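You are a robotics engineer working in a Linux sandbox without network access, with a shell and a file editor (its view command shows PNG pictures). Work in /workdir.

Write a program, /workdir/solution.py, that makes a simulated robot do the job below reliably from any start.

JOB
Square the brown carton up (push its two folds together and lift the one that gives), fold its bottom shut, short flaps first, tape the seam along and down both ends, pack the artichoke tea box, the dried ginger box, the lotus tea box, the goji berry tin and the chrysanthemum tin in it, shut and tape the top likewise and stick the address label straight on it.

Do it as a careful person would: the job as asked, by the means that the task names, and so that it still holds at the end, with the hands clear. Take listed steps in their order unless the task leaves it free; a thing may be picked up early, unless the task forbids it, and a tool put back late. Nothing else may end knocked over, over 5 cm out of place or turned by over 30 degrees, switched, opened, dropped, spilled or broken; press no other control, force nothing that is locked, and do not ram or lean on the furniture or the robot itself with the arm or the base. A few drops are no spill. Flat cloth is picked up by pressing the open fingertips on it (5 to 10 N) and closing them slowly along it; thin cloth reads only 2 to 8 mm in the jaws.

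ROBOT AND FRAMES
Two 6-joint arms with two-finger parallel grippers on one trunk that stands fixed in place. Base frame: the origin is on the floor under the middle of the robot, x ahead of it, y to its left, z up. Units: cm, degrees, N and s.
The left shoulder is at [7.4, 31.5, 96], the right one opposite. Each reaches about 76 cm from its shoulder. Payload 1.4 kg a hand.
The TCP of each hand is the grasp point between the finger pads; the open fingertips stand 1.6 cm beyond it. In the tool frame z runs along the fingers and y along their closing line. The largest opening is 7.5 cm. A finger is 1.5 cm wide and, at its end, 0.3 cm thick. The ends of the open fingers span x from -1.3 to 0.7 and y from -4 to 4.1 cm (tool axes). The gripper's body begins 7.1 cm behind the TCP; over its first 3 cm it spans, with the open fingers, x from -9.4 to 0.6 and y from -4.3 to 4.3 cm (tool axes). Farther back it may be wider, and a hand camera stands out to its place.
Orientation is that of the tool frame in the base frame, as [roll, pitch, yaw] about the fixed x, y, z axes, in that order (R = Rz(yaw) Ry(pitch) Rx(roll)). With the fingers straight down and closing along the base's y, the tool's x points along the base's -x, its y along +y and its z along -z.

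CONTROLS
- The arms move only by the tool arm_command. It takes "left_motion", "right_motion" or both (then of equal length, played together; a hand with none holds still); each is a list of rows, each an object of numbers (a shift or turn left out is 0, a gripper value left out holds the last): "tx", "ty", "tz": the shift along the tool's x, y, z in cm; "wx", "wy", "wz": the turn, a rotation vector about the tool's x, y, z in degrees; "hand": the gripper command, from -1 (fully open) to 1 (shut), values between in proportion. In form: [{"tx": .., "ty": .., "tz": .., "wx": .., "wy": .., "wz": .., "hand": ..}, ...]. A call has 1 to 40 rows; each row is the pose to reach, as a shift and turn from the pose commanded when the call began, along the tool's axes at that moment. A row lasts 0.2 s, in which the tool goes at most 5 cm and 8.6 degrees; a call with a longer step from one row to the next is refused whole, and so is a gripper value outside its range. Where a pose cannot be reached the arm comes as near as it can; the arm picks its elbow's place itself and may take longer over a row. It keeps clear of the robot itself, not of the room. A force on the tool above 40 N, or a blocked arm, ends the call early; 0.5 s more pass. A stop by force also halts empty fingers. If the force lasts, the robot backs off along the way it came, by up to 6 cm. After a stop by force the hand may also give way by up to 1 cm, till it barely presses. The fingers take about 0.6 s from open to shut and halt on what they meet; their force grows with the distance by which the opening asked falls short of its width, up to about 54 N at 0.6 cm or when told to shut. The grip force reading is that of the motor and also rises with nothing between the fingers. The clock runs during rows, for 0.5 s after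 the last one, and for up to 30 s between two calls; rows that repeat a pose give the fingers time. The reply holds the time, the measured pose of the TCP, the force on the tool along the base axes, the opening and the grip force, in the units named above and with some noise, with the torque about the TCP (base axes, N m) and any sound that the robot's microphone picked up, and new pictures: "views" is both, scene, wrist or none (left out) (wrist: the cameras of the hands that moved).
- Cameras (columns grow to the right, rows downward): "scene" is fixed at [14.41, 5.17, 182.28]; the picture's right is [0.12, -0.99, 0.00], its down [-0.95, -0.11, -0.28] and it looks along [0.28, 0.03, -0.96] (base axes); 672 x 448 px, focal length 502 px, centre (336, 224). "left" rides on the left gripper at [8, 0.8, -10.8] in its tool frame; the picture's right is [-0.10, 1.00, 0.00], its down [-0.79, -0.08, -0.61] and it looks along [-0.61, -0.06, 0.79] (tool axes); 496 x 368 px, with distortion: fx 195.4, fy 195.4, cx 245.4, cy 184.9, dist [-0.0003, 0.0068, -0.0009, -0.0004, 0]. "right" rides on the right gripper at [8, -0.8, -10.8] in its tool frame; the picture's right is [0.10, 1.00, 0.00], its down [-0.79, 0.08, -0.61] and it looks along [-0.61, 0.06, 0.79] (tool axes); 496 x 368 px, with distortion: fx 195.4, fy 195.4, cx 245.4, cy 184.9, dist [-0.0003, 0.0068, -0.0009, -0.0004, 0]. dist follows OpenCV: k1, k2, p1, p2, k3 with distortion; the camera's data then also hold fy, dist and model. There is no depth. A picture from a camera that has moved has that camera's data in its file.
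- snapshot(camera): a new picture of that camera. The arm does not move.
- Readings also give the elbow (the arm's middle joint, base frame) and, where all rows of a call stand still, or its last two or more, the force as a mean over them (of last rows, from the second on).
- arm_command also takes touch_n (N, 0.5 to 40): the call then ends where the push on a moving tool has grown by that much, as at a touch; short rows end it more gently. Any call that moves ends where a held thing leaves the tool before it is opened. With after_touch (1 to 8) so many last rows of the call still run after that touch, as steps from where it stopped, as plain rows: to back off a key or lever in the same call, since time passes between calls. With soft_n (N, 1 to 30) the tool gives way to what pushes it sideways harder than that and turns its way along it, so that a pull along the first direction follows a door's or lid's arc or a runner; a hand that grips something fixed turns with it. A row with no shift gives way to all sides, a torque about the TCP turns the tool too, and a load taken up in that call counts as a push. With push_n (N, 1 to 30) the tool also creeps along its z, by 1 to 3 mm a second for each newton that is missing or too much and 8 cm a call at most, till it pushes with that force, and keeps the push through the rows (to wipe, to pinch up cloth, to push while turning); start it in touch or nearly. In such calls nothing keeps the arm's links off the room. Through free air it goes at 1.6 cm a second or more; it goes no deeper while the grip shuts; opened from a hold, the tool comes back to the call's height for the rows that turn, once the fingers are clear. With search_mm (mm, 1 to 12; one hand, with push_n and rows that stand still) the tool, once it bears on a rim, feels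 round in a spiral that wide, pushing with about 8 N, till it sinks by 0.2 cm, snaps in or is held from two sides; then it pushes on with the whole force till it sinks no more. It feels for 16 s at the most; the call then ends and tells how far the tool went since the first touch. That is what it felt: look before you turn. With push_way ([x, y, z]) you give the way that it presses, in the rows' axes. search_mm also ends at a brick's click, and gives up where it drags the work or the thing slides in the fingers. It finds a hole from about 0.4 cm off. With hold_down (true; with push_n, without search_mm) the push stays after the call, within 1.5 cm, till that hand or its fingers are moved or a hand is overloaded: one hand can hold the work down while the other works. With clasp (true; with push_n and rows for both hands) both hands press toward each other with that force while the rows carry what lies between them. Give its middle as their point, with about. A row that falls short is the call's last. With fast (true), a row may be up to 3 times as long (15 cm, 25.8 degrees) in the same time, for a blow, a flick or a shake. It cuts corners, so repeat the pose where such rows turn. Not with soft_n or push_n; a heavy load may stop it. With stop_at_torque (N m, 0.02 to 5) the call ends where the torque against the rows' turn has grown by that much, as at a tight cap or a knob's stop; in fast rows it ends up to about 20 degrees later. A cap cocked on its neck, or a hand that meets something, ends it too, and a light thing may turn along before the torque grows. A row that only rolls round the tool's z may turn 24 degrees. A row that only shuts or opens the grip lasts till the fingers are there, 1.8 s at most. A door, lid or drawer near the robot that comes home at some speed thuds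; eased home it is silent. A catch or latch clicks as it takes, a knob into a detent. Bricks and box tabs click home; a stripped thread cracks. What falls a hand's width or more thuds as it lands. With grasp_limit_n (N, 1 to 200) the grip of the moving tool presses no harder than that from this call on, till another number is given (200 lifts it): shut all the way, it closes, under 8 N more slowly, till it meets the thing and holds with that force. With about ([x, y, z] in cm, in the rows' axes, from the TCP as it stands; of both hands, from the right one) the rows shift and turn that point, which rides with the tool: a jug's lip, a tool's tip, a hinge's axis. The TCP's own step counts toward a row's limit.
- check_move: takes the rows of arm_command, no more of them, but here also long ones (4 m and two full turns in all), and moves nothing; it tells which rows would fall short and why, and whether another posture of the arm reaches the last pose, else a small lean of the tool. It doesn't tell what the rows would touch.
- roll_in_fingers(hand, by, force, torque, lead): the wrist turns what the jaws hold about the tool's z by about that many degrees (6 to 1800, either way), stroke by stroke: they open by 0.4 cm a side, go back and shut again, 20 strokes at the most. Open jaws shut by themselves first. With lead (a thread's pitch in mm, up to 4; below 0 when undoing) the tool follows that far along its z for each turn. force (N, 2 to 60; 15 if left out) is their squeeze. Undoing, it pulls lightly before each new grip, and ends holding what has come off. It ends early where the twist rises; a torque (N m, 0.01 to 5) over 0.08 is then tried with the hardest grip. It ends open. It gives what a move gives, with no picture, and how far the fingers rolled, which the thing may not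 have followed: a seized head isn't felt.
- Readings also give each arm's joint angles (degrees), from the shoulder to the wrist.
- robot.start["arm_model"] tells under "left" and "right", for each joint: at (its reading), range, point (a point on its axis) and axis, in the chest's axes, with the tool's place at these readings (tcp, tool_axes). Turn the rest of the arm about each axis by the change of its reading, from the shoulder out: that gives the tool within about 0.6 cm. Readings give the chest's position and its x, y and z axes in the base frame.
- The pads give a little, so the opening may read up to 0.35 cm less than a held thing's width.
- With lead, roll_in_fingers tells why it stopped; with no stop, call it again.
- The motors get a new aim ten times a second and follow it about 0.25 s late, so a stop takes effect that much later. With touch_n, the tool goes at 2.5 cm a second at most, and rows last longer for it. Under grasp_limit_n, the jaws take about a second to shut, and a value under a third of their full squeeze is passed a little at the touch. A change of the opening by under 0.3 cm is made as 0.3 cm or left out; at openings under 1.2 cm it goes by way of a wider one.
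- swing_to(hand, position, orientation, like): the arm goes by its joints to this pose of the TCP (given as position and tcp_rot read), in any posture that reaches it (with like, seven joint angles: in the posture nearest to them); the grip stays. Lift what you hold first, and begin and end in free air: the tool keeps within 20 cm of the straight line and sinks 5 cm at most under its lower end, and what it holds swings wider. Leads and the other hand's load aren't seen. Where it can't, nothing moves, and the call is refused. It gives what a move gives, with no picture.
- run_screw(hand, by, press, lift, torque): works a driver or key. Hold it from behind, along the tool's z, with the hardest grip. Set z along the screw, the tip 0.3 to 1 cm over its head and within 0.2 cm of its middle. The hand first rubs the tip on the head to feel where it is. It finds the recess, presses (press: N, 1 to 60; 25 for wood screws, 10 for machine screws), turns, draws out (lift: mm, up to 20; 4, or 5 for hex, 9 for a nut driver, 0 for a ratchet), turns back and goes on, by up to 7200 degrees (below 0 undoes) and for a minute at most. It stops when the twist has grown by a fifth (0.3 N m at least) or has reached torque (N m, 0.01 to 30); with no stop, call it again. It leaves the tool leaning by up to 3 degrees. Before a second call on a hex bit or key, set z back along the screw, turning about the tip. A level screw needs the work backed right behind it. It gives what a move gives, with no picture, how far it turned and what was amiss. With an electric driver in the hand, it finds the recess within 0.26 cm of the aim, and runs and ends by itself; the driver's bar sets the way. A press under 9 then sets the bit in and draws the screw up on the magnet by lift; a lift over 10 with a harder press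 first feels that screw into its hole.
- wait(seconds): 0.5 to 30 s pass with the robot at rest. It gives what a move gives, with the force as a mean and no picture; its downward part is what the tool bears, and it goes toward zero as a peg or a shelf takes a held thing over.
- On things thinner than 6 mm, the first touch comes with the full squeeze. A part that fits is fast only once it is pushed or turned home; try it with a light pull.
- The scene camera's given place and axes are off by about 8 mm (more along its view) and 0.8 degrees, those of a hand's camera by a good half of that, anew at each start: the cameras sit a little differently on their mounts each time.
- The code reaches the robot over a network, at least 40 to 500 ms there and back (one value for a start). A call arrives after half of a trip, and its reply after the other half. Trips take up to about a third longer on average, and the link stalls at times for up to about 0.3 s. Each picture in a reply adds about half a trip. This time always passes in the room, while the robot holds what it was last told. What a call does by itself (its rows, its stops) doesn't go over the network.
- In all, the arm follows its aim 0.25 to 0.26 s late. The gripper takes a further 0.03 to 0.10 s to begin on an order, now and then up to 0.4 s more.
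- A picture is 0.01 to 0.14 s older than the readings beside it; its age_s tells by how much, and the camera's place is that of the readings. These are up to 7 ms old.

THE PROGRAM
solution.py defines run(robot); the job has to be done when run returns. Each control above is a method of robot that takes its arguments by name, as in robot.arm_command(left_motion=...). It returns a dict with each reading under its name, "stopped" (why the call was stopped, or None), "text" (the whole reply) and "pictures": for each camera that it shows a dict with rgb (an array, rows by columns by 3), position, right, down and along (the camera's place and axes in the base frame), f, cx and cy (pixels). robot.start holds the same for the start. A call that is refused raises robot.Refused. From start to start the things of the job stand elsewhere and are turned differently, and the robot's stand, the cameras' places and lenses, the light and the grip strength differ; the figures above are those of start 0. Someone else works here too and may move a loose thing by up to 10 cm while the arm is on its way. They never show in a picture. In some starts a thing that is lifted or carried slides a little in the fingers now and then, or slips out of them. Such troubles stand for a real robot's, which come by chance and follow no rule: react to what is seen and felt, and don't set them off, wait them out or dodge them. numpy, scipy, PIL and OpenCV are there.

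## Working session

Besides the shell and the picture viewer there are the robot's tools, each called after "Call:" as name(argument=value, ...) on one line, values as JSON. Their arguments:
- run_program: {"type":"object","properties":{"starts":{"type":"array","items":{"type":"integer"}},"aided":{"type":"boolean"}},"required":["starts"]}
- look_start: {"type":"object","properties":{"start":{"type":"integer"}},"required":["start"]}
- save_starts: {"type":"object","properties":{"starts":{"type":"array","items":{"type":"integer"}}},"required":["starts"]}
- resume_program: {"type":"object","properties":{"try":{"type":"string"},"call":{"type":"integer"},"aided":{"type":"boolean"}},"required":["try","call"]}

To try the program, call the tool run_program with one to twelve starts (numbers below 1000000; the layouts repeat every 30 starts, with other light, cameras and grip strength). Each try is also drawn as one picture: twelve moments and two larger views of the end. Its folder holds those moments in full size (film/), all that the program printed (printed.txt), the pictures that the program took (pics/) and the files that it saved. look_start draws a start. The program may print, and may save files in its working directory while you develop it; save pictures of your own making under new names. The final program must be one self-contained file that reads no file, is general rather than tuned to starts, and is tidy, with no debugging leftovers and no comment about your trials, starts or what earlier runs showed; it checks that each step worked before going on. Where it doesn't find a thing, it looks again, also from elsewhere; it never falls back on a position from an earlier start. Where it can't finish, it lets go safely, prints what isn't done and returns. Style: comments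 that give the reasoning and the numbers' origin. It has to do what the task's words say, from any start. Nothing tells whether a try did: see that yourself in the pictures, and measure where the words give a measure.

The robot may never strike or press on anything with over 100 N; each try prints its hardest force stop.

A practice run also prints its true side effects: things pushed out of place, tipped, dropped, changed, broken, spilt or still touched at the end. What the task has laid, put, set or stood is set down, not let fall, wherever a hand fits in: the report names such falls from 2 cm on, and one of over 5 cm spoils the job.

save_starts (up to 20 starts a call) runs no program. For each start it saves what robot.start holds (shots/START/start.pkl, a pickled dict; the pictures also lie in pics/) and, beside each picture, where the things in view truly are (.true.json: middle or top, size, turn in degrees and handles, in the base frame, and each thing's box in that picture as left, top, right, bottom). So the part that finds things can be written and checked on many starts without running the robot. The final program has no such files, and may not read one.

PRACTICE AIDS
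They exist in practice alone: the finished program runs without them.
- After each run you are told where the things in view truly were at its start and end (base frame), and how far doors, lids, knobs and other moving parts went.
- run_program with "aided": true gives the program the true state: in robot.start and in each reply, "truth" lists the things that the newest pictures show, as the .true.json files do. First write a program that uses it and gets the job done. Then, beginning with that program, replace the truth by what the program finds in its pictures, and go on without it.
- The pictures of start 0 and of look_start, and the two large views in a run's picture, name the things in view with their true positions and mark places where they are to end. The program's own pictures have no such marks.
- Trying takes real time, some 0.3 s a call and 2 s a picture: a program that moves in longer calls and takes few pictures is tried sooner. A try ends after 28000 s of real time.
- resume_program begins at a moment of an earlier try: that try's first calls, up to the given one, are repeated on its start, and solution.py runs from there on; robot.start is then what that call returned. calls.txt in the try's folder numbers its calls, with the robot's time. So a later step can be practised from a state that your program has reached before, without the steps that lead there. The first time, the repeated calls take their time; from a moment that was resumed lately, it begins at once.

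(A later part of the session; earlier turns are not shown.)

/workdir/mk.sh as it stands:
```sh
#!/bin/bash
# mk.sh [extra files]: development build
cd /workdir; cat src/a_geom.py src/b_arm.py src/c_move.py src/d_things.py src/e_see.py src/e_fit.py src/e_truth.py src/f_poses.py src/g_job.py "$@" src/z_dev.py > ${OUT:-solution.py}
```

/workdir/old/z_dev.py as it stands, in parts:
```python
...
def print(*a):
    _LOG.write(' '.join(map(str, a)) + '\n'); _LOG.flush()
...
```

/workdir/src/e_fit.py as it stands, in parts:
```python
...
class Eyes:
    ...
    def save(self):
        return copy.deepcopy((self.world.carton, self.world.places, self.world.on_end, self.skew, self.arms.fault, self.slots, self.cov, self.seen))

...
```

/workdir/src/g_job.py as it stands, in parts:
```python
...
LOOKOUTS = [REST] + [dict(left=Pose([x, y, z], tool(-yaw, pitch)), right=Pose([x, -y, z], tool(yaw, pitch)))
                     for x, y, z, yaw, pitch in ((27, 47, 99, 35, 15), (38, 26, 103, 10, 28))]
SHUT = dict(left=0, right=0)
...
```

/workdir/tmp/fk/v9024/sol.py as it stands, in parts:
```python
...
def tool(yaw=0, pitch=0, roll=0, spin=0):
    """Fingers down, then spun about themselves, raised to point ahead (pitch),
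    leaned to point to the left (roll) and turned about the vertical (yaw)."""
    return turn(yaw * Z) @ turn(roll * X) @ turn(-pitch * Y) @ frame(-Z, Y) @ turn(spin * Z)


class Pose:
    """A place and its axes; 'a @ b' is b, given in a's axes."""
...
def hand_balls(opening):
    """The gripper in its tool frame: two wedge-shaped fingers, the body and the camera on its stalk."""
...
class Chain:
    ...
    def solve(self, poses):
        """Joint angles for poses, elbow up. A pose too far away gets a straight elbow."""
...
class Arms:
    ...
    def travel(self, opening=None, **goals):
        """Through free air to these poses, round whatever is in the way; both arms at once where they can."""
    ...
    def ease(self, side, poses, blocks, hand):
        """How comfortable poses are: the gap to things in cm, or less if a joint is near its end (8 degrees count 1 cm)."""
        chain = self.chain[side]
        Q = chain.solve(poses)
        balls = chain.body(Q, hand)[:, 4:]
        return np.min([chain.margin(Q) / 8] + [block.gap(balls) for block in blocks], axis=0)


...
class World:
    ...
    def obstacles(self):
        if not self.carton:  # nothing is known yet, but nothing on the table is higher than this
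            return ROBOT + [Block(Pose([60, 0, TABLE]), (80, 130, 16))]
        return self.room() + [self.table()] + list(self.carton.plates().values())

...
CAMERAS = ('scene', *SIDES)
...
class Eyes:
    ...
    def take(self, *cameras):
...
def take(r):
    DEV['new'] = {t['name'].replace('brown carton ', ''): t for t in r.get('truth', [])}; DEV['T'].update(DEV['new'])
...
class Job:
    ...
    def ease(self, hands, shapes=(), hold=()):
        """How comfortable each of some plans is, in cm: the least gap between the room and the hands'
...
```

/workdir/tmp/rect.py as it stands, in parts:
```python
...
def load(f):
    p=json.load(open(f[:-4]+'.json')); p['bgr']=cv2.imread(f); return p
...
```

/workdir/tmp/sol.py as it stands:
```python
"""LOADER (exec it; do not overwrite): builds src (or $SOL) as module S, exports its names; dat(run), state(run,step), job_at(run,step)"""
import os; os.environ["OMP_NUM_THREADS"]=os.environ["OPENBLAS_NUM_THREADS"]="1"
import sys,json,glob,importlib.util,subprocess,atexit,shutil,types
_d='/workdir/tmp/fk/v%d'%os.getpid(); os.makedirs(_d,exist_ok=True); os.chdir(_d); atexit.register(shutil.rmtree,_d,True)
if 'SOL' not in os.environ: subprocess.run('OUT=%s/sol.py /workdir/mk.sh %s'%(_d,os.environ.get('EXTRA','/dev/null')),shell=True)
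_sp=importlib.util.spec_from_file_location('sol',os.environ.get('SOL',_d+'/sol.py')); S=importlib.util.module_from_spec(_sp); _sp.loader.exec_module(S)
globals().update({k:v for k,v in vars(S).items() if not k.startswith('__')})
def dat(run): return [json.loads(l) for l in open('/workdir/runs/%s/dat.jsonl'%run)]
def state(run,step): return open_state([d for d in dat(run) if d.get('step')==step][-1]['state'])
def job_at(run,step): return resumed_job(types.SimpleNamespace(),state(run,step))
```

Call:
save_starts(starts=[640,641,642,643,644,645,646,647,648,649,650,651,652,653,654,655,656,657,658,659])

```text
shots/640: start.pkl, pics/000_scene.true.json, pics/000_right.true.json, pics/000_left.true.json
shots/641: start.pkl, pics/000_scene.true.json, pics/000_right.true.json, pics/000_left.true.json
shots/642: start.pkl, pics/000_scene.true.json, pics/000_right.true.json, pics/000_left.true.json
shots/643: start.pkl, pics/000_scene.true.json, pics/000_right.true.json, pics/000_left.true.json
shots/644: start.pkl, pics/000_scene.true.json, pics/000_right.true.json, pics/000_left.true.json
shots/645: start.pkl, pics/000_scene.true.json, pics/000_right.true.json, pics/000_left.true.json
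shots/646: start.pkl, pics/000_scene.true.json, pics/000_right.true.json, pics/000_left.true.json
shots/647: start.pkl, pics/000_scene.true.json, pics/000_right.true.json, pics/000_left.true.json
shots/648: start.pkl, pics/000_scene.true.json, pics/000_right.true.json, pics/000_left.true.json
shots/649: start.pkl, pics/000_scene.true.json, pics/000_right.true.json, pics/000_left.true.json
shots/650: start.pkl, pics/000_scene.true.json, pics/000_right.true.json, pics/000_left.true.json
shots/651: start.pkl, pics/000_scene.true.json, pics/000_right.true.json, pics/000_left.true.json
shots/652: start.pkl, pics/000_scene.true.json, pics/000_right.true.json, pics/000_left.true.json
shots/653: start.pkl, pics/000_scene.true.json, pics/000_right.true.json, pics/000_left.true.json
shots/654: start.pkl, pics/000_scene.true.json, pics/000_right.true.json, pics/000_left.true.json
shots/655: start.pkl, pics/000_scene.true.json, pics/000_right.true.json, pics/000_left.true.json
shots/656: start.pkl, pics/000_scene.true.json, pics/000_right.true.json, pics/000_left.true.json
shots/657: start.pkl, pics/000_scene.true.json, pics/000_right.true.json, pics/000_left.true.json
shots/658: start.pkl, pics/000_scene.true.json, pics/000_right.true.json, pics/000_left.true.json
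shots/659: start.pkl, pics/000_scene.true.json, pics/000_right.true.json, pics/000_left.true.json
```

Call:
save_starts(starts=[660,661,662,663,664,665,666,667,668,669,670,671,672,673,674,675,676,677,678,679])

```text
shots/660: start.pkl, pics/000_scene.true.json, pics/000_right.true.json, pics/000_left.true.json
shots/661: start.pkl, pics/000_scene.true.json, pics/000_right.true.json, pics/000_left.true.json
shots/662: start.pkl, pics/000_scene.true.json, pics/000_right.true.json, pics/000_left.true.json
shots/663: start.pkl, pics/000_scene.true.json, pics/000_right.true.json, pics/000_left.true.json
shots/664: start.pkl, pics/000_scene.true.json, pics/000_right.true.json, pics/000_left.true.json
shots/665: start.pkl, pics/000_scene.true.json, pics/000_right.true.json, pics/000_left.true.json
shots/666: start.pkl, pics/000_scene.true.json, pics/000_right.true.json, pics/000_left.true.json
shots/667: start.pkl, pics/000_scene.true.json, pics/000_right.true.json, pics/000_left.true.json
shots/668: start.pkl, pics/000_scene.true.json, pics/000_right.true.json, pics/000_left.true.json
shots/669: start.pkl, pics/000_scene.true.json, pics/000_right.true.json, pics/000_left.true.json
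shots/670: start.pkl, pics/000_scene.true.json, pics/000_right.true.json, pics/000_left.true.json
shots/671: start.pkl, pics/000_scene.true.json, pics/000_right.true.json, pics/000_left.true.json
shots/672: start.pkl, pics/000_scene.true.json, pics/000_right.true.json, pics/000_left.true.json
shots/673: start.pkl, pics/000_scene.true.json, pics/000_right.true.json, pics/000_left.true.json
shots/674: start.pkl, pics/000_scene.true.json, pics/000_right.true.json, pics/000_left.true.json
shots/675: start.pkl, pics/000_scene.true.json, pics/000_right.true.json, pics/000_left.true.json
shots/676: start.pkl, pics/000_scene.true.json, pics/000_right.true.json, pics/000_left.true.json
shots/677: start.pkl, pics/000_scene.true.json, pics/000_right.true.json, pics/000_left.true.json
shots/678: start.pkl, pics/000_scene.true.json, pics/000_right.true.json, pics/000_left.true.json
shots/679: start.pkl, pics/000_scene.true.json, pics/000_right.true.json, pics/000_left.true.json
```

Call:
save_starts(starts=[680,681,682,683,684,685,686,687,688,689,690,691,692,693,694,695,696,697,698,699])

```text
shots/680: start.pkl, pics/000_scene.true.json, pics/000_right.true.json, pics/000_left.true.json
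shots/681: start.pkl, pics/000_scene.true.json, pics/000_right.true.json, pics/000_left.true.json
shots/682: start.pkl, pics/000_scene.true.json, pics/000_right.true.json, pics/000_left.true.json
shots/683: start.pkl, pics/000_scene.true.json, pics/000_right.true.json, pics/000_left.true.json
shots/684: start.pkl, pics/000_scene.true.json, pics/000_right.true.json, pics/000_left.true.json
shots/685: start.pkl, pics/000_scene.true.json, pics/000_right.true.json, pics/000_left.true.json
shots/686: start.pkl, pics/000_scene.true.json, pics/000_right.true.json, pics/000_left.true.json
shots/687: start.pkl, pics/000_scene.true.json, pics/000_right.true.json, pics/000_left.true.json
shots/688: start.pkl, pics/000_scene.true.json, pics/000_right.true.json, pics/000_left.true.json
shots/689: start.pkl, pics/000_scene.true.json, pics/000_right.true.json, pics/000_left.true.json
shots/690: start.pkl, pics/000_scene.true.json, pics/000_right.true.json, pics/000_left.true.json
shots/691: start.pkl, pics/000_scene.true.json, pics/000_right.true.json, pics/000_left.true.json
shots/692: start.pkl, pics/000_scene.true.json, pics/000_right.true.json, pics/000_left.true.json
shots/693: start.pkl, pics/000_scene.true.json, pics/000_right.true.json, pics/000_left.true.json
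shots/694: start.pkl, pics/000_scene.true.json, pics/000_right.true.json, pics/000_left.true.json
shots/695: start.pkl, pics/000_scene.true.json, pics/000_right.true.json, pics/000_left.true.json
shots/696: start.pkl, pics/000_scene.true.json, pics/000_right.true.json, pics/000_left.true.json
shots/697: start.pkl, pics/000_scene.true.json, pics/000_right.true.json, pics/000_left.true.json
shots/698: start.pkl, pics/000_scene.true.json, pics/000_right.true.json, pics/000_left.true.json
shots/699: start.pkl, pics/000_scene.true.json, pics/000_right.true.json, pics/000_left.true.json
```

Call:
save_starts(starts=[700,701,702,703,704,705,706,707,708,709,710,711,712,713,714,715,716,717,718,719])

```text
shots/700: start.pkl, pics/000_scene.true.json, pics/000_right.true.json, pics/000_left.true.json
shots/701: start.pkl, pics/000_scene.true.json, pics/000_right.true.json, pics/000_left.true.json
shots/702: start.pkl, pics/000_scene.true.json, pics/000_right.true.json, pics/000_left.true.json
shots/703: start.pkl, pics/000_scene.true.json, pics/000_right.true.json, pics/000_left.true.json
shots/704: start.pkl, pics/000_scene.true.json, pics/000_right.true.json, pics/000_left.true.json
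shots/705: start.pkl, pics/000_scene.true.json, pics/000_right.true.json, pics/000_left.true.json
shots/706: start.pkl, pics/000_scene.true.json, pics/000_right.true.json, pics/000_left.true.json
shots/707: start.pkl, pics/000_scene.true.json, pics/000_right.true.json, pics/000_left.true.json
shots/708: start.pkl, pics/000_scene.true.json, pics/000_right.true.json, pics/000_left.true.json
shots/709: start.pkl, pics/000_scene.true.json, pics/000_right.true.json, pics/000_left.true.json
shots/710: start.pkl, pics/000_scene.true.json, pics/000_right.true.json, pics/000_left.true.json
shots/711: start.pkl, pics/000_scene.true.json, pics/000_right.true.json, pics/000_left.true.json
shots/712: start.pkl, pics/000_scene.true.json, pics/000_right.true.json, pics/000_left.true.json
shots/713: start.pkl, pics/000_scene.true.json, pics/000_right.true.json, pics/000_left.true.json
shots/714: start.pkl, pics/000_scene.true.json, pics/000_right.true.json, pics/000_left.true.json
shots/715: start.pkl, pics/000_scene.true.json, pics/000_right.true.json, pics/000_left.true.json
shots/716: start.pkl, pics/000_scene.true.json, pics/000_right.true.json, pics/000_left.true.json
shots/717: start.pkl, pics/000_scene.true.json, pics/000_right.true.json, pics/000_left.true.json
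shots/718: start.pkl, pics/000_scene.true.json, pics/000_right.true.json, pics/000_left.true.json
shots/719: start.pkl, pics/000_scene.true.json, pics/000_right.true.json, pics/000_left.true.json
```

Call:
save_starts(starts=[720,721,722,723,724,725,726,727,728,729,730,731,732,733,734,735,736,737,738,739])

```text
shots/720: start.pkl, pics/000_scene.true.json, pics/000_right.true.json, pics/000_left.true.json
shots/721: start.pkl, pics/000_scene.true.json, pics/000_right.true.json, pics/000_left.true.json
shots/722: start.pkl, pics/000_scene.true.json, pics/000_right.true.json, pics/000_left.true.json
shots/723: start.pkl, pics/000_scene.true.json, pics/000_right.true.json, pics/000_left.true.json
shots/724: start.pkl, pics/000_scene.true.json, pics/000_right.true.json, pics/000_left.true.json
shots/725: start.pkl, pics/000_scene.true.json, pics/000_right.true.json, pics/000_left.true.json
shots/726: start.pkl, pics/000_scene.true.json, pics/000_right.true.json, pics/000_left.true.json
shots/727: start.pkl, pics/000_scene.true.json, pics/000_right.true.json, pics/000_left.true.json
shots/728: start.pkl, pics/000_scene.true.json, pics/000_right.true.json, pics/000_left.true.json
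shots/729: start.pkl, pics/000_scene.true.json, pics/000_right.true.json, pics/000_left.true.json
shots/730: start.pkl, pics/000_scene.true.json, pics/000_right.true.json, pics/000_left.true.json
shots/731: start.pkl, pics/000_scene.true.json, pics/000_right.true.json, pics/000_left.true.json
shots/732: start.pkl, pics/000_scene.true.json, pics/000_right.true.json, pics/000_left.true.json
shots/733: start.pkl, pics/000_scene.true.json, pics/000_right.true.json, pics/000_left.true.json
shots/734: start.pkl, pics/000_scene.true.json, pics/000_right.true.json, pics/000_left.true.json
shots/735: start.pkl, pics/000_scene.true.json, pics/000_right.true.json, pics/000_left.true.json
shots/736: start.pkl, pics/000_scene.true.json, pics/000_right.true.json, pics/000_left.true.json
shots/737: start.pkl, pics/000_scene.true.json, pics/000_right.true.json, pics/000_left.true.json
shots/738: start.pkl, pics/000_scene.true.json, pics/000_right.true.json, pics/000_left.true.json
shots/739: start.pkl, pics/000_scene.true.json, pics/000_right.true.json, pics/000_left.true.json
```

```bash
cd /workdir; python3 - <<'P'
import json,glob,numpy as np
for st in range(600,740):
    d=json.load(open('shots/%d/pics/000_scene.json'%st)); p,a=np.round(d['position']),np.round(d['along'],2)
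    if a[2]>-0.8 or abs(p[1])>55 or d['f']<400: print(st,st%30,p,a,round(d['f']))
P
```

```text
608 8 [ 24.  -3. 186.] [ 0.12  0.16 -0.98] 346
613 13 [-48. -76. 217.] [ 0.5   0.45 -0.74] 615
625 25 [ 18. -58. 162.] [ 0.26  0.54 -0.8 ] 472
628 28 [ -63. -246.  144.] [ 0.39  0.9  -0.2 ] 615
632 2 [ -38. -148.  228.] [ 0.35  0.69 -0.63] 615
633 3 [-12.  81. 114.] [ 0.58 -0.77 -0.26] 615
667 7 [ 21. -70. 144.] [ 0.12  0.69 -0.71] 541
672 12 [-17. 119. 111.] [ 0.52 -0.84 -0.16] 615
676 16 [ 11. -54. 144.] [ 0.48  0.62 -0.62] 564
682 22 [   3. -101.  110.] [ 0.35  0.92 -0.18] 615
696 6 [  5. -59. 149.] [ 0.3   0.67 -0.68] 588
708 18 [-20.  86. 230.] [ 0.34 -0.43 -0.83] 615
725 5 [ 24. -59. 152.] [ 0.21  0.65 -0.73] 440
727 7 [  -5. -135.  175.] [ 0.23  0.81 -0.55] 615
```

```bash
cd /workdir; python3 - <<'P'
from PIL import Image, ImageDraw
L=[613,625,628,632,633,667,672,676,682,696,727,608]
W=Image.new('RGB',(504*4,336*3))
for i,s in enumerate(L):
    im=Image.open('shots/%d/pics/000_scene.png'%s).convert('RGB').resize((504,336)); ImageDraw.Draw(im).text((5,5),str(s),fill=(255,255,0)); W.paste(im,(504*(i%4),336*(i//4)))
W.save('tmp/v.png')
P
```

```text
(no output)
```

View /workdir/tmp/v.png

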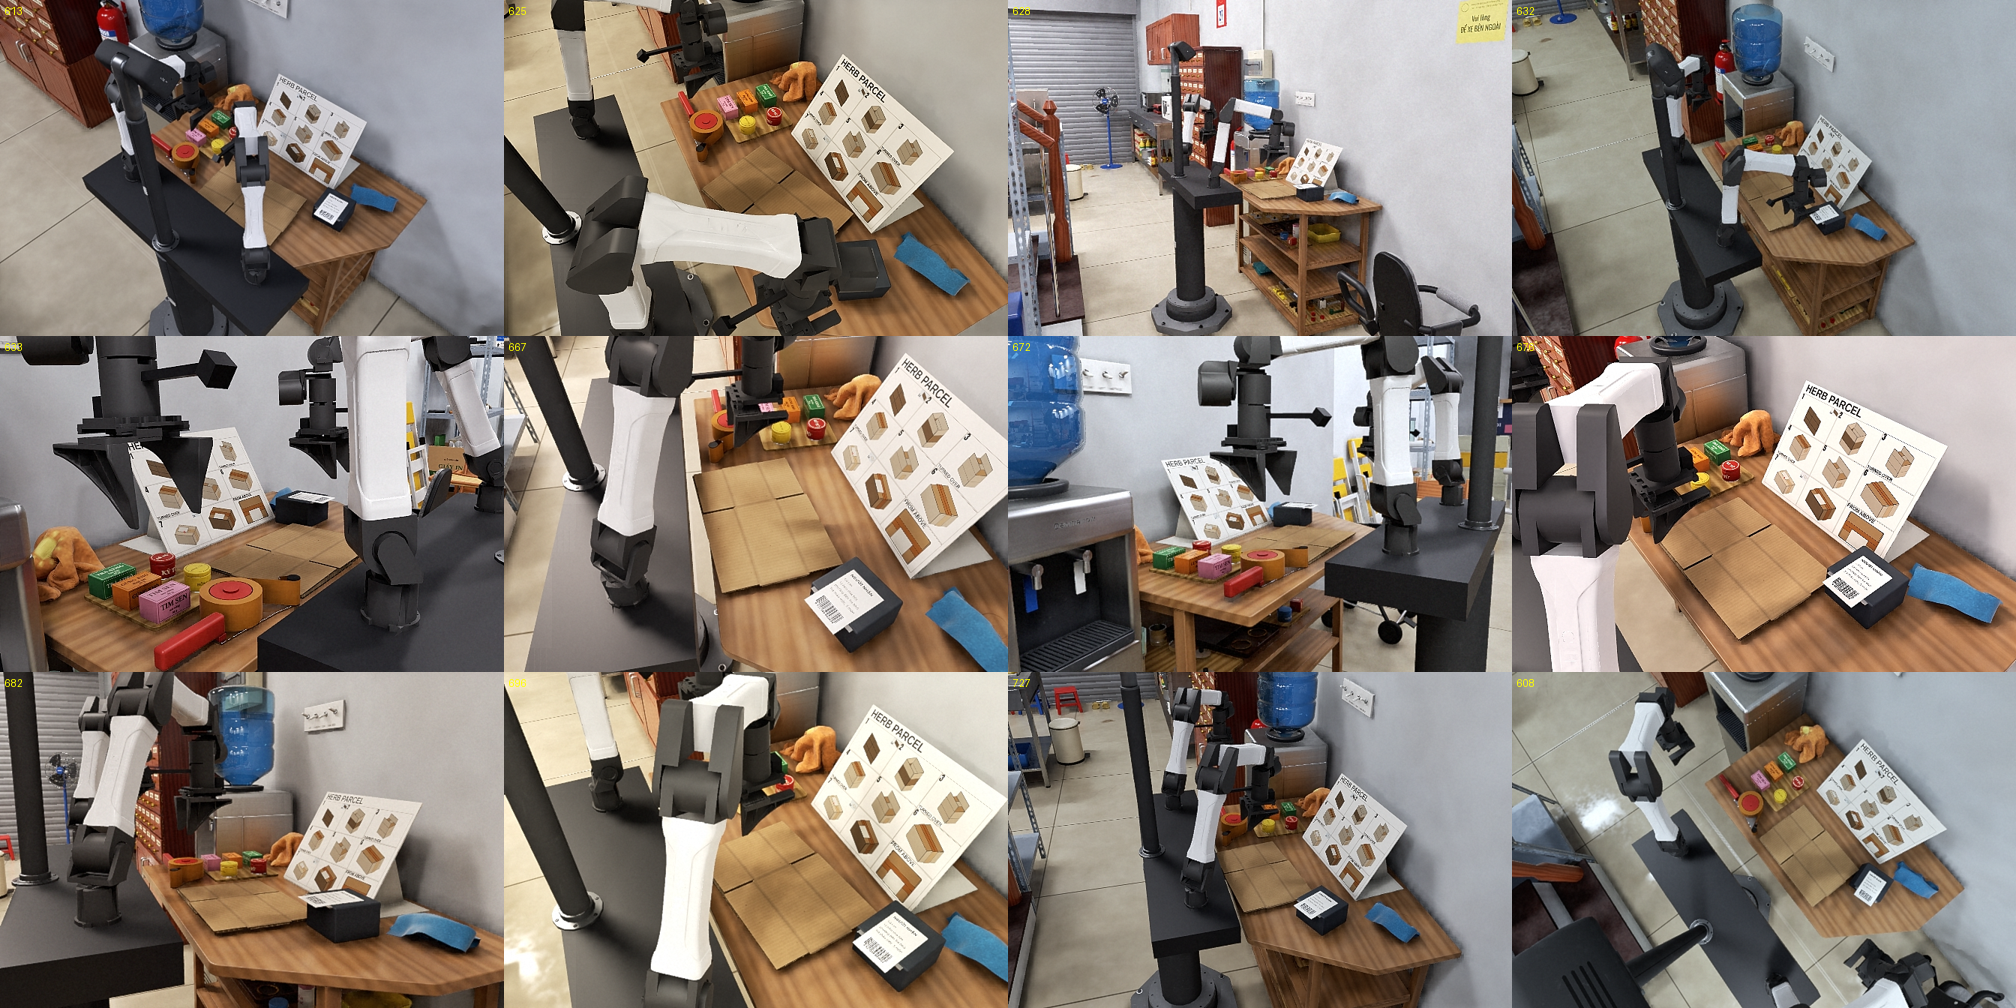

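```bash
cd /workdir; cat > tmp/x3.py <<'P'
LIMIT=1300
STOP=1
def _survey(self):
    more = [dict(left=Pose([x, y, z], tool(-yaw, pitch)), right=Pose([x, -y, z], tool(yaw, pitch))) for x, y, z, yaw, pitch in ((33, 30, 104, 15, 27), (30, 24, 107, 15, 22))]
    for poses in LOOKOUTS + more:
        self.arms.travel(SHUT, **poses)
        self.eyes.take(*CAMERAS)
Job.survey = _survey
P
./mk.sh tmp/x3.py; cat fk.sh; python3 - <<'P'
exec(open('/workdir/tmp/sol.py').read())
job=job_at('063_start498',1)
for x, y, z, yaw, pitch in ((27,36,102,35,25),(38,26,103,10,28),(33, 30, 104, 15, 27), (30, 24, 107, 15, 22)):
    for s,p in dict(left=Pose([x, y, z], tool(-yaw, pitch)), right=Pose([x, -y, z], tool(yaw, pitch))).items():
        print(x,y,s,job.arms.ease(s,[p],job.world.obstacles(),hand_balls(0)).round(1),job.arms.chain[s].solve([p]).round())
P
```

```text
#!/bin/bash
cd /workdir; (python3 tmp/fake.py $1 -v > tmp/f1.txt 2>&1 &  python3 tmp/fake.py $2 -v > tmp/f2.txt 2>&1; wait); cat tmp/f1.txt tmp/f2.txt | grep -E "^[0-9]+ t|Error|Trouble|line " | sed 's/fold_long_f/FL/g; s/put_in/PI/g; s/put_gun_bac/PG/g; s/push_folds/PF/g; s/ [A-Za-z]*:arms=[2-9][.0-9]*//g; s/ PI:l.\(10x10x6\|8x5x4\)=0[.0-9]*//g' | cut -c1-${3:-250}
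27 36 left [1.8] [[-23. -19. 111.  74.  69. -55.]]
27 36 right [1.8] [[-23. -19. 111.  74.  69. -55.]]
38 26 left [3.8] [[ 7. -4. 99. 57. 88. -3.]]
38 26 right [3.8] [[ 7. -4. 99. 57. 88. -3.]]
33 30 left [3.] [[ -2. -14. 104.  64.  82. -16.]]
33 30 right [3.] [[ -2. -14. 104.  64.  82. -15.]]
30 24 left [1.6] [[ 14. -12.  95.  76.  90.  -1.]]
30 24 right [1.6] [[ 14. -12.  95.  76.  90.  -1.]]
```

Call:
run_program(starts=[613,625,628,632,633,667,672,676,682,696,727,498], aided=true)

```text
start 613: the program ran to its end; ended at 15 s after 22 calls; force stops 0; side effects: none; picture: runs/071_start613/film.png
truly, at the start (base frame, cm): brown carton middle [31.6, 4.8, 74.2], turned -83.0 degrees; artichoke tea box middle [55.3, 35.0, 76.8], turned -91.0 degrees; brown carton inside top [27.2, 4.2, 81.8], turned -83.0 degrees; dried ginger box middle [47.9, 35.1, 76.8], turned -91.0 degrees; lotus tea box middle [40.5, 35.2, 76.8], turned -91.0 degrees; goji berry tin middle [52.9, 24.3, 76.8], turned -91.0 degrees; chrysanthemum tin middle [42.9, 24.4, 76.8], turned -91.0 degrees; address label middle [45.8, -30.6, 81.5], turned -83.0 degrees; red tape gun middle [29.3, 34.0, 76.9], turned -90.0 degrees; brown carton front bottom flap middle [22.8, 3.7, 74.2], turned to 0.0 degrees (shut 90.0, open 0.0); brown carton left bottom flap middle [22.7, 7.2, 74.8], turned to 0.0 degrees (shut 90.0, open 0.0); brown carton left wall middle [31.2, 8.3, 74.8], turned to 2.0 degrees (shut 90.0, open 0.0); brown carton back bottom flap middle [24.7, -11.2, 75.1], turned to 0.0 degrees (shut 90.0, open 0.0); brown carton back wall middle [33.5, -10.1, 75.1], turned to 178.0 degrees (shut 90.0, open 0.0); brown carton front top flap middle [40.4, 5.9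, 74.2], turned to 0.0 degrees (shut 90.0, open 0.0); brown carton left top flap middle [39.6, 9.4, 74.8], turned to 0.0 degrees (shut 90.0, open 0.0)
truly, at the end (base frame, cm): brown carton middle [31.6, 4.8, 74.2], turned -83.0 degrees; artichoke tea box middle [55.3, 35.0, 76.8], turned -91.0 degrees; brown carton inside top [27.2, 4.2, 81.8], turned -83.0 degrees; dried ginger box middle [47.9, 35.1, 76.8], turned -91.0 degrees; lotus tea box middle [40.5, 35.2, 76.8], turned -91.0 degrees; goji berry tin middle [52.9, 24.3, 76.8], turned -91.0 degrees; chrysanthemum tin middle [42.9, 24.4, 76.8], turned -91.0 degrees; address label middle [45.8, -30.6, 81.5], turned -83.0 degrees; red tape gun middle [29.3, 34.0, 76.9], turned -90.0 degrees; brown carton back bottom flap middle [24.7, -11.2, 75.1], turned to 0.0 degrees (shut 90.0, open 0.0); brown carton back wall middle [33.5, -10.1, 75.1], turned to 178.0 degrees (shut 90.0, open 0.0); label feeder middle [48.4, -30.3, 77.7], turned -83.0 degrees; brown carton left wall middle [31.2, 8.3, 74.8], turned to 2.0 degrees (shut 90.0, open 0.0); brown carton left top flap middle [39.6, 9.4, 74.8], turned to 0.0 degrees (shut 90.0, open 0.0); brown carton left bottom flap middle [22.7, 7.2, 74.8], turned to 0.0 degrees (shut 90.0, open 0.0); brown carton back top flap middle [42.3, -8.9, 75.1], turned to 0.0 degrees (shut 90.0, open 0.0)
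truly, parts that move: brown carton front bottom flap turns from 90 (shut) to 0 (open) degrees: 0 at the start, 0 to 0 on the way, 0 at the end; brown carton left bottom flap turns from 90 (shut) to 0 (open) degrees: 0 at the start, 0 to 0 on the way, 0 at the end; brown carton left wall turns from 90 (shut) to 0 (open) degrees: 2 at the start, 2 to 2 on the way, 2 at the end; brown carton back bottom flap turns from 90 (shut) to 0 (open) degrees: 0 at the start, 0 to 0 on the way, 0 at the end; brown carton back wall turns from 90 (shut) to 0 (open) degrees: 178 at the start, 178 to 178 on the way, 178 at the end; brown carton front top flap turns from 90 (shut) to 0 (open) degrees: 0 at the start, 0 to 0 on the way, 0 at the end; brown carton left top flap turns from 90 (shut) to 0 (open) degrees: 0 at the start, 0 to 0 on the way, 0 at the end; brown carton right bottom flap turns from 90 (shut) to 0 (open) degrees: -0 at the start, -0 to -0 on the way, -0 at the end

start 625: the program ran to its end; ended at 14 s after 22 calls; force stops 0; side effects: none; picture: runs/071_start625/film.png
truly, at the start (base frame, cm): brown carton middle [45.6, -1.7, 74.2], turned -71.0 degrees; artichoke tea box middle [65.0, 31.5, 76.8], turned -90.0 degrees; brown carton inside top [41.4, -3.1, 81.8], turned -71.0 degrees; dried ginger box middle [57.6, 31.5, 76.8], turned -90.0 degrees; lotus tea box middle [50.2, 31.5, 76.8], turned -90.0 degrees; goji berry tin middle [62.8, 20.7, 76.8], turned -90.0 degrees; chrysanthemum tin middle [52.8, 20.7, 76.8], turned -90.0 degrees; address label middle [53.3, -35.4, 81.5], turned -110.0 degrees; red tape gun middle [39.4, 29.5, 76.9], turned -90.0 degrees; herb order board middle [57.8, 26.5, 74.4], turned -90.0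 degrees; brown carton right bottom flap middle [43.5, -21.9, 74.4], turned to -0.0 degrees (shut 90.0, open 0.0); brown carton left wall middle [44.5, 1.7, 74.8], turned to 2.0 degrees (shut 90.0, open 0.0); label feeder middle [55.8, -36.3, 77.7], turned -110.0 degrees; brown carton back bottom flap middle [42.0, -18.7, 75.1], turned to 0.0 degrees (shut 90.0, open 0.0); brown carton left bottom flap middle [36.5, -1.1, 74.8], turned to 0.0 degrees (shut 90.0, open 0.0); brown carton left top flap middle [52.5, 4.4, 74.8], turned to 0.0 degrees (shut 90.0, open 0.0)
truly, at the end (base frame, cm): brown carton middle [45.6, -1.7, 74.2], turned -71.0 degrees; artichoke tea box middle [65.0, 31.5, 76.8], turned -90.0 degrees; brown carton inside top [41.4, -3.1, 81.8], turned -71.0 degrees; dried ginger box middle [57.6, 31.5, 76.8], turned -90.0 degrees; lotus tea box middle [50.2, 31.5, 76.8], turned -90.0 degrees; goji berry tin middle [62.8, 20.7, 76.8], turned -90.0 degrees; chrysanthemum tin middle [52.8, 20.7, 76.8], turned -90.0 degrees; address label middle [53.3, -35.4, 81.5], turned -110.0 degrees; red tape gun middle [39.4, 29.5, 76.9], turned -90.0 degrees; brown carton back bottom flap middle [42.0, -18.7, 75.1], turned to 0.0 degrees (shut 90.0, open 0.0); brown carton back wall middle [50.4, -15.9, 75.1], turned to 178.0 degrees (shut 90.0, open 0.0); brown carton front bottom flap middle [37.2, -4.5, 74.2], turned to 0.0 degrees (shut 90.0, open 0.0); brown carton left bottom flap middle [36.5, -1.1, 74.8], turned to 0.0 degrees (shut 90.0, open 0.0); label feeder middle [55.8, -36.3, 77.7], turned -110.0 degrees; brown carton left wall middle [44.5, 1.7, 74.8], turned to 2.0 degrees (shut 90.0, open 0.0); herb order board middle [57.8, 26.5, 74.4],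 turned -90.0 degrees
truly, parts that move: brown carton right bottom flap turns from 90 (shut) to 0 (open) degrees: -0 at the start, -0 to -0 on the way, -0 at the end; brown carton left wall turns from 90 (shut) to 0 (open) degrees: 2 at the start, 2 to 2 on the way, 2 at the end; brown carton back bottom flap turns from 90 (shut) to 0 (open) degrees: 0 at the start, 0 to 0 on the way, 0 at the end; brown carton left bottom flap turns from 90 (shut) to 0 (open) degrees: 0 at the start, 0 to 0 on the way, 0 at the end; brown carton left top flap turns from 90 (shut) to 0 (open) degrees: 0 at the start, 0 to 0 on the way, 0 at the end; brown carton back wall turns from 90 (shut) to 0 (open) degrees: 178 at the start, 178 to 178 on the way, 178 at the end; brown carton front bottom flap turns from 90 (shut) to 0 (open) degrees: 0 at the start, 0 to 0 on the way, 0 at the end; water cooler cool paddle turns from 0 (shut) to 22 (open) degrees: -0 at the start, -0 to -0 on the way, -0 at the end

start 628: the program ran to its end; ended at 16 s after 22 calls; force stops 0; side effects: none; picture: runs/071_start628/film.png
truly, at the start (base frame, cm): brown carton middle [46.8, 1.0, 74.2], turned -90.0 degrees; artichoke tea box middle [65.0, 31.5, 76.8], turned -90.0 degrees; brown carton inside top [42.3, 1.0, 81.8], turned -90.0 degrees; dried ginger box middle [57.6, 31.5, 76.8], turned -90.0 degrees; lotus tea box middle [50.2, 31.5, 76.8], turned -90.0 degrees; goji berry tin middle [62.8, 20.7, 76.8], turned -90.0 degrees; chrysanthemum tin middle [52.8, 20.7, 76.8], turned -90.0 degrees; address label middle [57.7, -31.5, 81.5], turned -90.0 degrees; brown carton right bottom flap middle [38.3, -17.5, 74.4], turned to -0.0 degrees (shut 90.0, open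 0.0); brown carton back bottom flap middle [37.9, -14.0, 75.1], turned to 0.0 degrees (shut 90.0, open 0.0); label feeder middle [60.3, -31.5, 77.7], turned -90.0 degrees; brown carton back wall middle [46.8, -14.0, 75.1], turned to 178.0 degrees (shut 90.0, open 0.0); red tape gun middle [39.3, 29.0, 76.9], turned -90.0 degrees; water cooler cool paddle middle [64.4, 59.5, 80.1], turned to -0.0 degrees (shut 0.0, open 22.0); water cooler cold paddle middle [64.4, 70.5, 80.1], turned to -0.0 degrees (shut 0.0, open 22.0); brown carton back top flap middle [55.7, -14.0, 75.1], turned to 0.0 degrees (shut 90.0, open 0.0)
truly, at the end (base frame, cm): brown carton middle [46.8, 1.0, 74.2], turned -90.0 degrees; artichoke tea box middle [65.0, 31.5, 76.8], turned -90.0 degrees; brown carton inside top [42.3, 1.0, 81.8], turned -90.0 degrees; dried ginger box middle [57.6, 31.5, 76.8], turned -90.0 degrees; lotus tea box middle [50.2, 31.5, 76.8], turned -90.0 degrees; goji berry tin middle [62.8, 20.7, 76.8], turned -90.0 degrees; chrysanthemum tin middle [52.8, 20.7, 76.8], turned -90.0 degrees; address label middle [57.7, -31.5, 81.5], turned -90.0 degrees; red tape gun middle [39.3, 29.0, 76.9], turned -90.0 degrees; brown carton back bottom flap middle [37.9, -14.0, 75.1], turned to 0.0 degrees (shut 90.0, open 0.0); brown carton back wall middle [46.8, -14.0, 75.1], turned to 178.0 degrees (shut 90.0, open 0.0); brown carton left bottom flap middle [38.3, 4.5, 74.8], turned to 0.0 degrees (shut 90.0, open 0.0); brown carton front bottom flap middle [37.9, 1.0, 74.2], turned to 0.0 degrees (shut 90.0, open 0.0); brown carton left wall middle [46.8, 4.5, 74.8], turned to 2.0 degrees (shut 90.0, open 0.0); brown carton back top flap middle [55.7, -14.0, 75.1], turned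 to 0.0 degrees (shut 90.0, open 0.0); label feeder middle [60.3, -31.5, 77.7], turned -90.0 degrees
truly, parts that move: brown carton right bottom flap turns from 90 (shut) to 0 (open) degrees: -0 at the start, -0 to -0 on the way, -0 at the end; brown carton back bottom flap turns from 90 (shut) to 0 (open) degrees: 0 at the start, 0 to 0 on the way, 0 at the end; brown carton back wall turns from 90 (shut) to 0 (open) degrees: 178 at the start, 178 to 178 on the way, 178 at the end; water cooler cool paddle turns from 0 (shut) to 22 (open) degrees: -0 at the start, -0 to -0 on the way, -0 at the end; water cooler cold paddle turns from 0 (shut) to 22 (open) degrees: -0 at the start, -0 to -0 on the way, -0 at the end; brown carton back top flap turns from 90 (shut) to 0 (open) degrees: 0 at the start, 0 to 0 on the way, 0 at the end; brown carton left bottom flap turns from 90 (shut) to 0 (open) degrees: 0 at the start, 0 to 0 on the way, 0 at the end; brown carton right wall turns from 90 (shut) to 0 (open) degrees: 2 at the start, 2 to 2 on the way, 2 at the end

start 632: the program ran to its end; ended at 13 s after 22 calls; force stops 0; side effects: none; picture: runs/071_start632/film.png
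truly, at the start (base frame, cm): brown carton middle [41.8, 1.0, 74.2], turned -90.0 degrees; artichoke tea box middle [49.6, 37.0, 76.8], turned -5.0 degrees; brown carton inside top [37.3, 1.0, 81.8], turned -90.0 degrees; dried ginger box middle [49.0, 29.6, 76.8], turned -5.0 degrees; lotus tea box middle [48.4, 22.2, 76.8], turned -5.0 degrees; goji berry tin middle [60.2, 33.9, 76.8], turned -5.0 degrees; chrysanthemum tin middle [59.4, 23.9, 76.8], turned -5.0 degrees; address label middle [52.7, -31.5, 81.5], turned -90.0 degrees; brown carton right bottom flap middle [33.3, -17.5, 74.4], turned to -0.0 degrees (shut 90.0, open 0.0); label feeder middle [55.3, -31.5, 77.7], turned -90.0 degrees; red tape gun middle [34.3, 29.0, 76.9], turned -90.0 degrees; brown carton right wall middle [41.8, -17.5, 74.4], turned to 2.0 degrees (shut 90.0, open 0.0); brown carton back bottom flap middle [32.9, -14.0, 75.1], turned to 0.0 degrees (shut 90.0, open 0.0); brown carton back wall middle [41.8, -14.0, 75.1], turned to 178.0 degrees (shut 90.0, open 0.0); brown carton back top flap middle [50.7, -14.0, 75.1], turned to 0.0 degrees (shut 90.0, open 0.0); water cooler cool paddle middle [59.4, 59.5, 80.1], turned to -0.0 degrees (shut 0.0, open 22.0)
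truly, at the end (base frame, cm): brown carton middle [41.8, 1.0, 74.2], turned -90.0 degrees; artichoke tea box middle [49.6, 37.0, 76.8], turned -5.0 degrees; brown carton inside top [37.3, 1.0, 81.8], turned -90.0 degrees; dried ginger box middle [49.0, 29.6, 76.8], turned -5.0 degrees; lotus tea box middle [48.4, 22.2, 76.8], turned -5.0 degrees; goji berry tin middle [60.2, 33.9, 76.8], turned -5.0 degrees; chrysanthemum tin middle [59.4, 23.9, 76.8], turned -5.0 degrees; address label middle [52.7, -31.5, 81.5], turned -90.0 degrees; red tape gun middle [34.3, 29.0, 76.9], turned -90.0 degrees; brown carton back bottom flap middle [32.9, -14.0, 75.1], turned to 0.0 degrees (shut 90.0, open 0.0); brown carton back wall middle [41.8, -14.0, 75.1], turned to 178.0 degrees (shut 90.0, open 0.0); brown carton left bottom flap middle [33.3, 4.5, 74.8], turned to 0.0 degrees (shut 90.0, open 0.0); brown carton left wall middle [41.8, 4.5, 74.8], turned to 2.0 degrees (shut 90.0, open 0.0); brown carton back top flap middle [50.7, -14.0, 75.1], turned to 0.0 degrees (shut 90.0, open 0.0); label feeder middle [55.3, -31.5, 77.7], turned -90.0 degrees; brown carton front bottom flap middle [32.9, 1.0, 74.2], turned to 0.0 degrees (shut 90.0, open 0.0)
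truly, parts that move: brown carton right bottom flap turns from 90 (shut) to 0 (open) degrees: -0 at the start, -0 to -0 on the way, -0 at the end; brown carton right wall turns from 90 (shut) to 0 (open) degrees: 2 at the start, 2 to 2 on the way, 2 at the end; brown carton back bottom flap turns from 90 (shut) to 0 (open) degrees: 0 at the start, 0 to 0 on the way, 0 at the end; brown carton back wall turns from 90 (shut) to 0 (open) degrees: 178 at the start, 178 to 178 on the way, 178 at the end; brown carton back top flap turns from 90 (shut) to 0 (open) degrees: 0 at the start, 0 to 0 on the way, 0 at the end; water cooler cool paddle turns from 0 (shut) to 22 (open) degrees: -0 at the start, -0 to -0 on the way, -0 at the end; brown carton left bottom flap turns from 90 (shut) to 0 (open) degrees: 0 at the start, 0 to 0 on the way, 0 at the end; brown carton left wall turns from 90 (shut) to 0 (open) degrees: 2 at the start, 2 to 2 on the way, 2 at the end

start 633: the program ran to its end; ended at 12 s after 22 calls; force stops 0; side effects: none; picture: runs/071_start633/film.png
truly, at the start (base frame, cm): brown carton middle [41.8, 1.0, 74.2], turned -90.0 degrees; artichoke tea box middle [60.0, 31.5, 76.8], turned -90.0 degrees; brown carton inside top [37.3, 1.0, 81.8], turned -90.0 degrees; dried ginger box middle [52.6, 31.5, 76.8], turned -90.0 degrees; lotus tea box middle [45.2, 31.5, 76.8], turned -90.0 degrees; goji berry tin middle [57.8, 20.7, 76.8], turned -90.0 degrees; chrysanthemum tin middle [47.8, 20.7, 76.8], turned -90.0 degrees; address label middle [52.7, -31.5, 81.5], turned -90.0 degrees; brown carton back bottom flap middle [32.9, -14.0, 75.1], turned to 0.0 degrees (shut 90.0, open 0.0); brown carton back wall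 middle [41.8, -14.0, 75.1], turned to 178.0 degrees (shut 90.0, open 0.0); brown carton front bottom flap middle [32.9, 1.0, 74.2], turned to 0.0 degrees (shut 90.0, open 0.0); brown carton left bottom flap middle [33.3, 4.5, 74.8], turned to 0.0 degrees (shut 90.0, open 0.0); brown carton left wall middle [41.8, 4.5, 74.8], turned to 2.0 degrees (shut 90.0, open 0.0); brown carton back top flap middle [50.7, -14.0, 75.1], turned to 0.0 degrees (shut 90.0, open 0.0); brown carton front top flap middle [50.7, 1.0, 74.2], turned to 0.0 degrees (shut 90.0, open 0.0); brown carton left top flap middle [50.3, 4.5, 74.8], turned to 0.0 degrees (shut 90.0, open 0.0)
truly, at the end (base frame, cm): brown carton middle [41.8, 1.0, 74.2], turned -90.0 degrees; artichoke tea box middle [60.0, 31.5, 76.8], turned -90.0 degrees; brown carton inside top [37.3, 1.0, 81.8], turned -90.0 degrees; dried ginger box middle [52.6, 31.5, 76.8], turned -90.0 degrees; lotus tea box middle [45.2, 31.5, 76.8], turned -90.0 degrees; goji berry tin middle [57.8, 20.7, 76.8], turned -90.0 degrees; chrysanthemum tin middle [47.8, 20.7, 76.8], turned -90.0 degrees; address label middle [52.7, -31.5, 81.5], turned -90.0 degrees; red tape gun middle [34.3, 29.0, 76.9], turned -90.0 degrees; brown carton back bottom flap middle [32.9, -14.0, 75.1], turned to 0.0 degrees (shut 90.0, open 0.0); brown carton back wall middle [41.8, -14.0, 75.1], turned to 178.0 degrees (shut 90.0, open 0.0); brown carton left bottom flap middle [33.3, 4.5, 74.8], turned to 0.0 degrees (shut 90.0, open 0.0); brown carton back top flap middle [50.7, -14.0, 75.1], turned to 0.0 degrees (shut 90.0, open 0.0); label feeder middle [55.3, -31.5, 77.7], turned -90.0 degrees; brown carton left wall middle [41.8, 4.5, 74.8], turned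 to 2.0 degrees (shut 90.0, open 0.0); herb order board middle [52.8, 26.5, 74.4], turned -90.0 degrees
truly, parts that move: brown carton back bottom flap turns from 90 (shut) to 0 (open) degrees: 0 at the start, 0 to 0 on the way, 0 at the end; brown carton back wall turns from 90 (shut) to 0 (open) degrees: 178 at the start, 178 to 178 on the way, 178 at the end; brown carton front bottom flap turns from 90 (shut) to 0 (open) degrees: 0 at the start, 0 to 0 on the way, 0 at the end; brown carton left bottom flap turns from 90 (shut) to 0 (open) degrees: 0 at the start, 0 to 0 on the way, 0 at the end; brown carton left wall turns from 90 (shut) to 0 (open) degrees: 2 at the start, 2 to 2 on the way, 2 at the end; brown carton back top flap turns from 90 (shut) to 0 (open) degrees: 0 at the start, 0 to 0 on the way, 0 at the end; brown carton front top flap turns from 90 (shut) to 0 (open) degrees: 0 at the start, 0 to 0 on the way, 0 at the end; brown carton left top flap turns from 90 (shut) to 0 (open) degrees: 0 at the start, 0 to 0 on the way, 0 at the end

start 667: the program ran to its end; ended at 14 s after 22 calls; force stops 0; side effects: none; picture: runs/071_start667/film.png
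truly, at the start (base frame, cm): brown carton middle [31.1, 0.5, 74.2], turned -84.0 degrees; artichoke tea box middle [55.0, 31.5, 76.8], turned -90.0 degrees; brown carton inside top [26.6, 0.0, 81.8], turned -84.0 degrees; dried ginger box middle [47.6, 31.5, 76.8], turned -90.0 degrees; lotus tea box middle [40.2, 31.5, 76.8], turned -90.0 degrees; goji berry tin middle [52.8, 20.7, 76.8], turned -90.0 degrees; chrysanthemum tin middle [42.8, 20.7, 76.8], turned -90.0 degrees; address label middle [41.8, -35.3, 81.5], turned -66.0 degrees; brown carton left wall middle [30.7, 4.0, 74.8], turned to 2.0 degrees (shut 90.0, open 0.0); brown carton left bottom flap middle [22.3, 3.1, 74.8], turned to 0.0 degrees (shut 90.0, open 0.0); brown carton front bottom flap middle [22.2, -0.5, 74.2], turned to 0.0 degrees (shut 90.0, open 0.0); brown carton left top flap middle [39.2, 4.9, 74.8], turned to 0.0 degrees (shut 90.0, open 0.0); brown carton back wall middle [32.6, -14.4, 75.1], turned to 178.0 degrees (shut 90.0, open 0.0); brown carton front top flap middle [39.9, 1.4, 74.2], turned to 0.0 degrees (shut 90.0, open 0.0); brown carton back bottom flap middle [23.8, -15.4, 75.1], turned to 0.0 degrees (shut 90.0, open 0.0); brown carton right wall middle [33.0, -17.9, 74.4], turned to 2.0 degrees (shut 90.0, open 0.0)
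truly, at the end (base frame, cm): brown carton middle [31.1, 0.5, 74.2], turned -84.0 degrees; artichoke tea box middle [55.0, 31.5, 76.8], turned -90.0 degrees; brown carton inside top [26.6, 0.0, 81.8], turned -84.0 degrees; dried ginger box middle [47.6, 31.5, 76.8], turned -90.0 degrees; lotus tea box middle [40.2, 31.5, 76.8], turned -90.0 degrees; goji berry tin middle [52.8, 20.7, 76.8], turned -90.0 degrees; chrysanthemum tin middle [42.8, 20.7, 76.8], turned -90.0 degrees; address label middle [41.8, -35.3, 81.5], turned -66.0 degrees; red tape gun middle [28.5, 29.1, 76.9], turned -89.0 degrees; brown carton right wall middle [33.0, -17.9, 74.4], turned to 2.0 degrees (shut 90.0, open 0.0); brown carton right bottom flap middle [24.6, -18.8, 74.4], turned to -0.0 degrees (shut 90.0, open 0.0); brown carton back wall middle [32.6, -14.4, 75.1], turned to 178.0 degrees (shut 90.0, open 0.0); brown carton back bottom flap middle [23.8, -15.4, 75.1], turned to 0.0 degrees (shut 90.0, open 0.0); label feeder middle [44.2, -34.3, 77.7], turned -66.0 degrees; brown carton right top flap middle [41.5, -17.0, 74.4], turned to -0.0 degrees (shut 90.0, open 0.0); brown carton back top flap middle [41.5, -13.5, 75.1], turned to 0.0 degrees (shut 90.0, open 0.0)
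truly, parts that move: brown carton left wall turns from 90 (shut) to 0 (open) degrees: 2 at the start, 2 to 2 on the way, 2 at the end; brown carton left bottom flap turns from 90 (shut) to 0 (open) degrees: 0 at the start, 0 to 0 on the way, 0 at the end; brown carton front bottom flap turns from 90 (shut) to 0 (open) degrees: 0 at the start, 0 to 0 on the way, 0 at the end; brown carton left top flap turns from 90 (shut) to 0 (open) degrees: 0 at the start, 0 to 0 on the way, 0 at the end; brown carton back wall turns from 90 (shut) to 0 (open) degrees: 178 at the start, 178 to 178 on the way, 178 at the end; brown carton front top flap turns from 90 (shut) to 0 (open) degrees: 0 at the start, 0 to 0 on the way, 0 at the end; brown carton back bottom flap turns from 90 (shut) to 0 (open) degrees: 0 at the start, 0 to 0 on the way, 0 at the end; brown carton right wall turns from 90 (shut) to 0 (open) degrees: 2 at the start, 2 to 2 on the way, 2 at the end

start 672: the program ran to its end; ended at 13 s after 22 calls; force stops 0; side effects: none; picture: runs/071_start672/film.png
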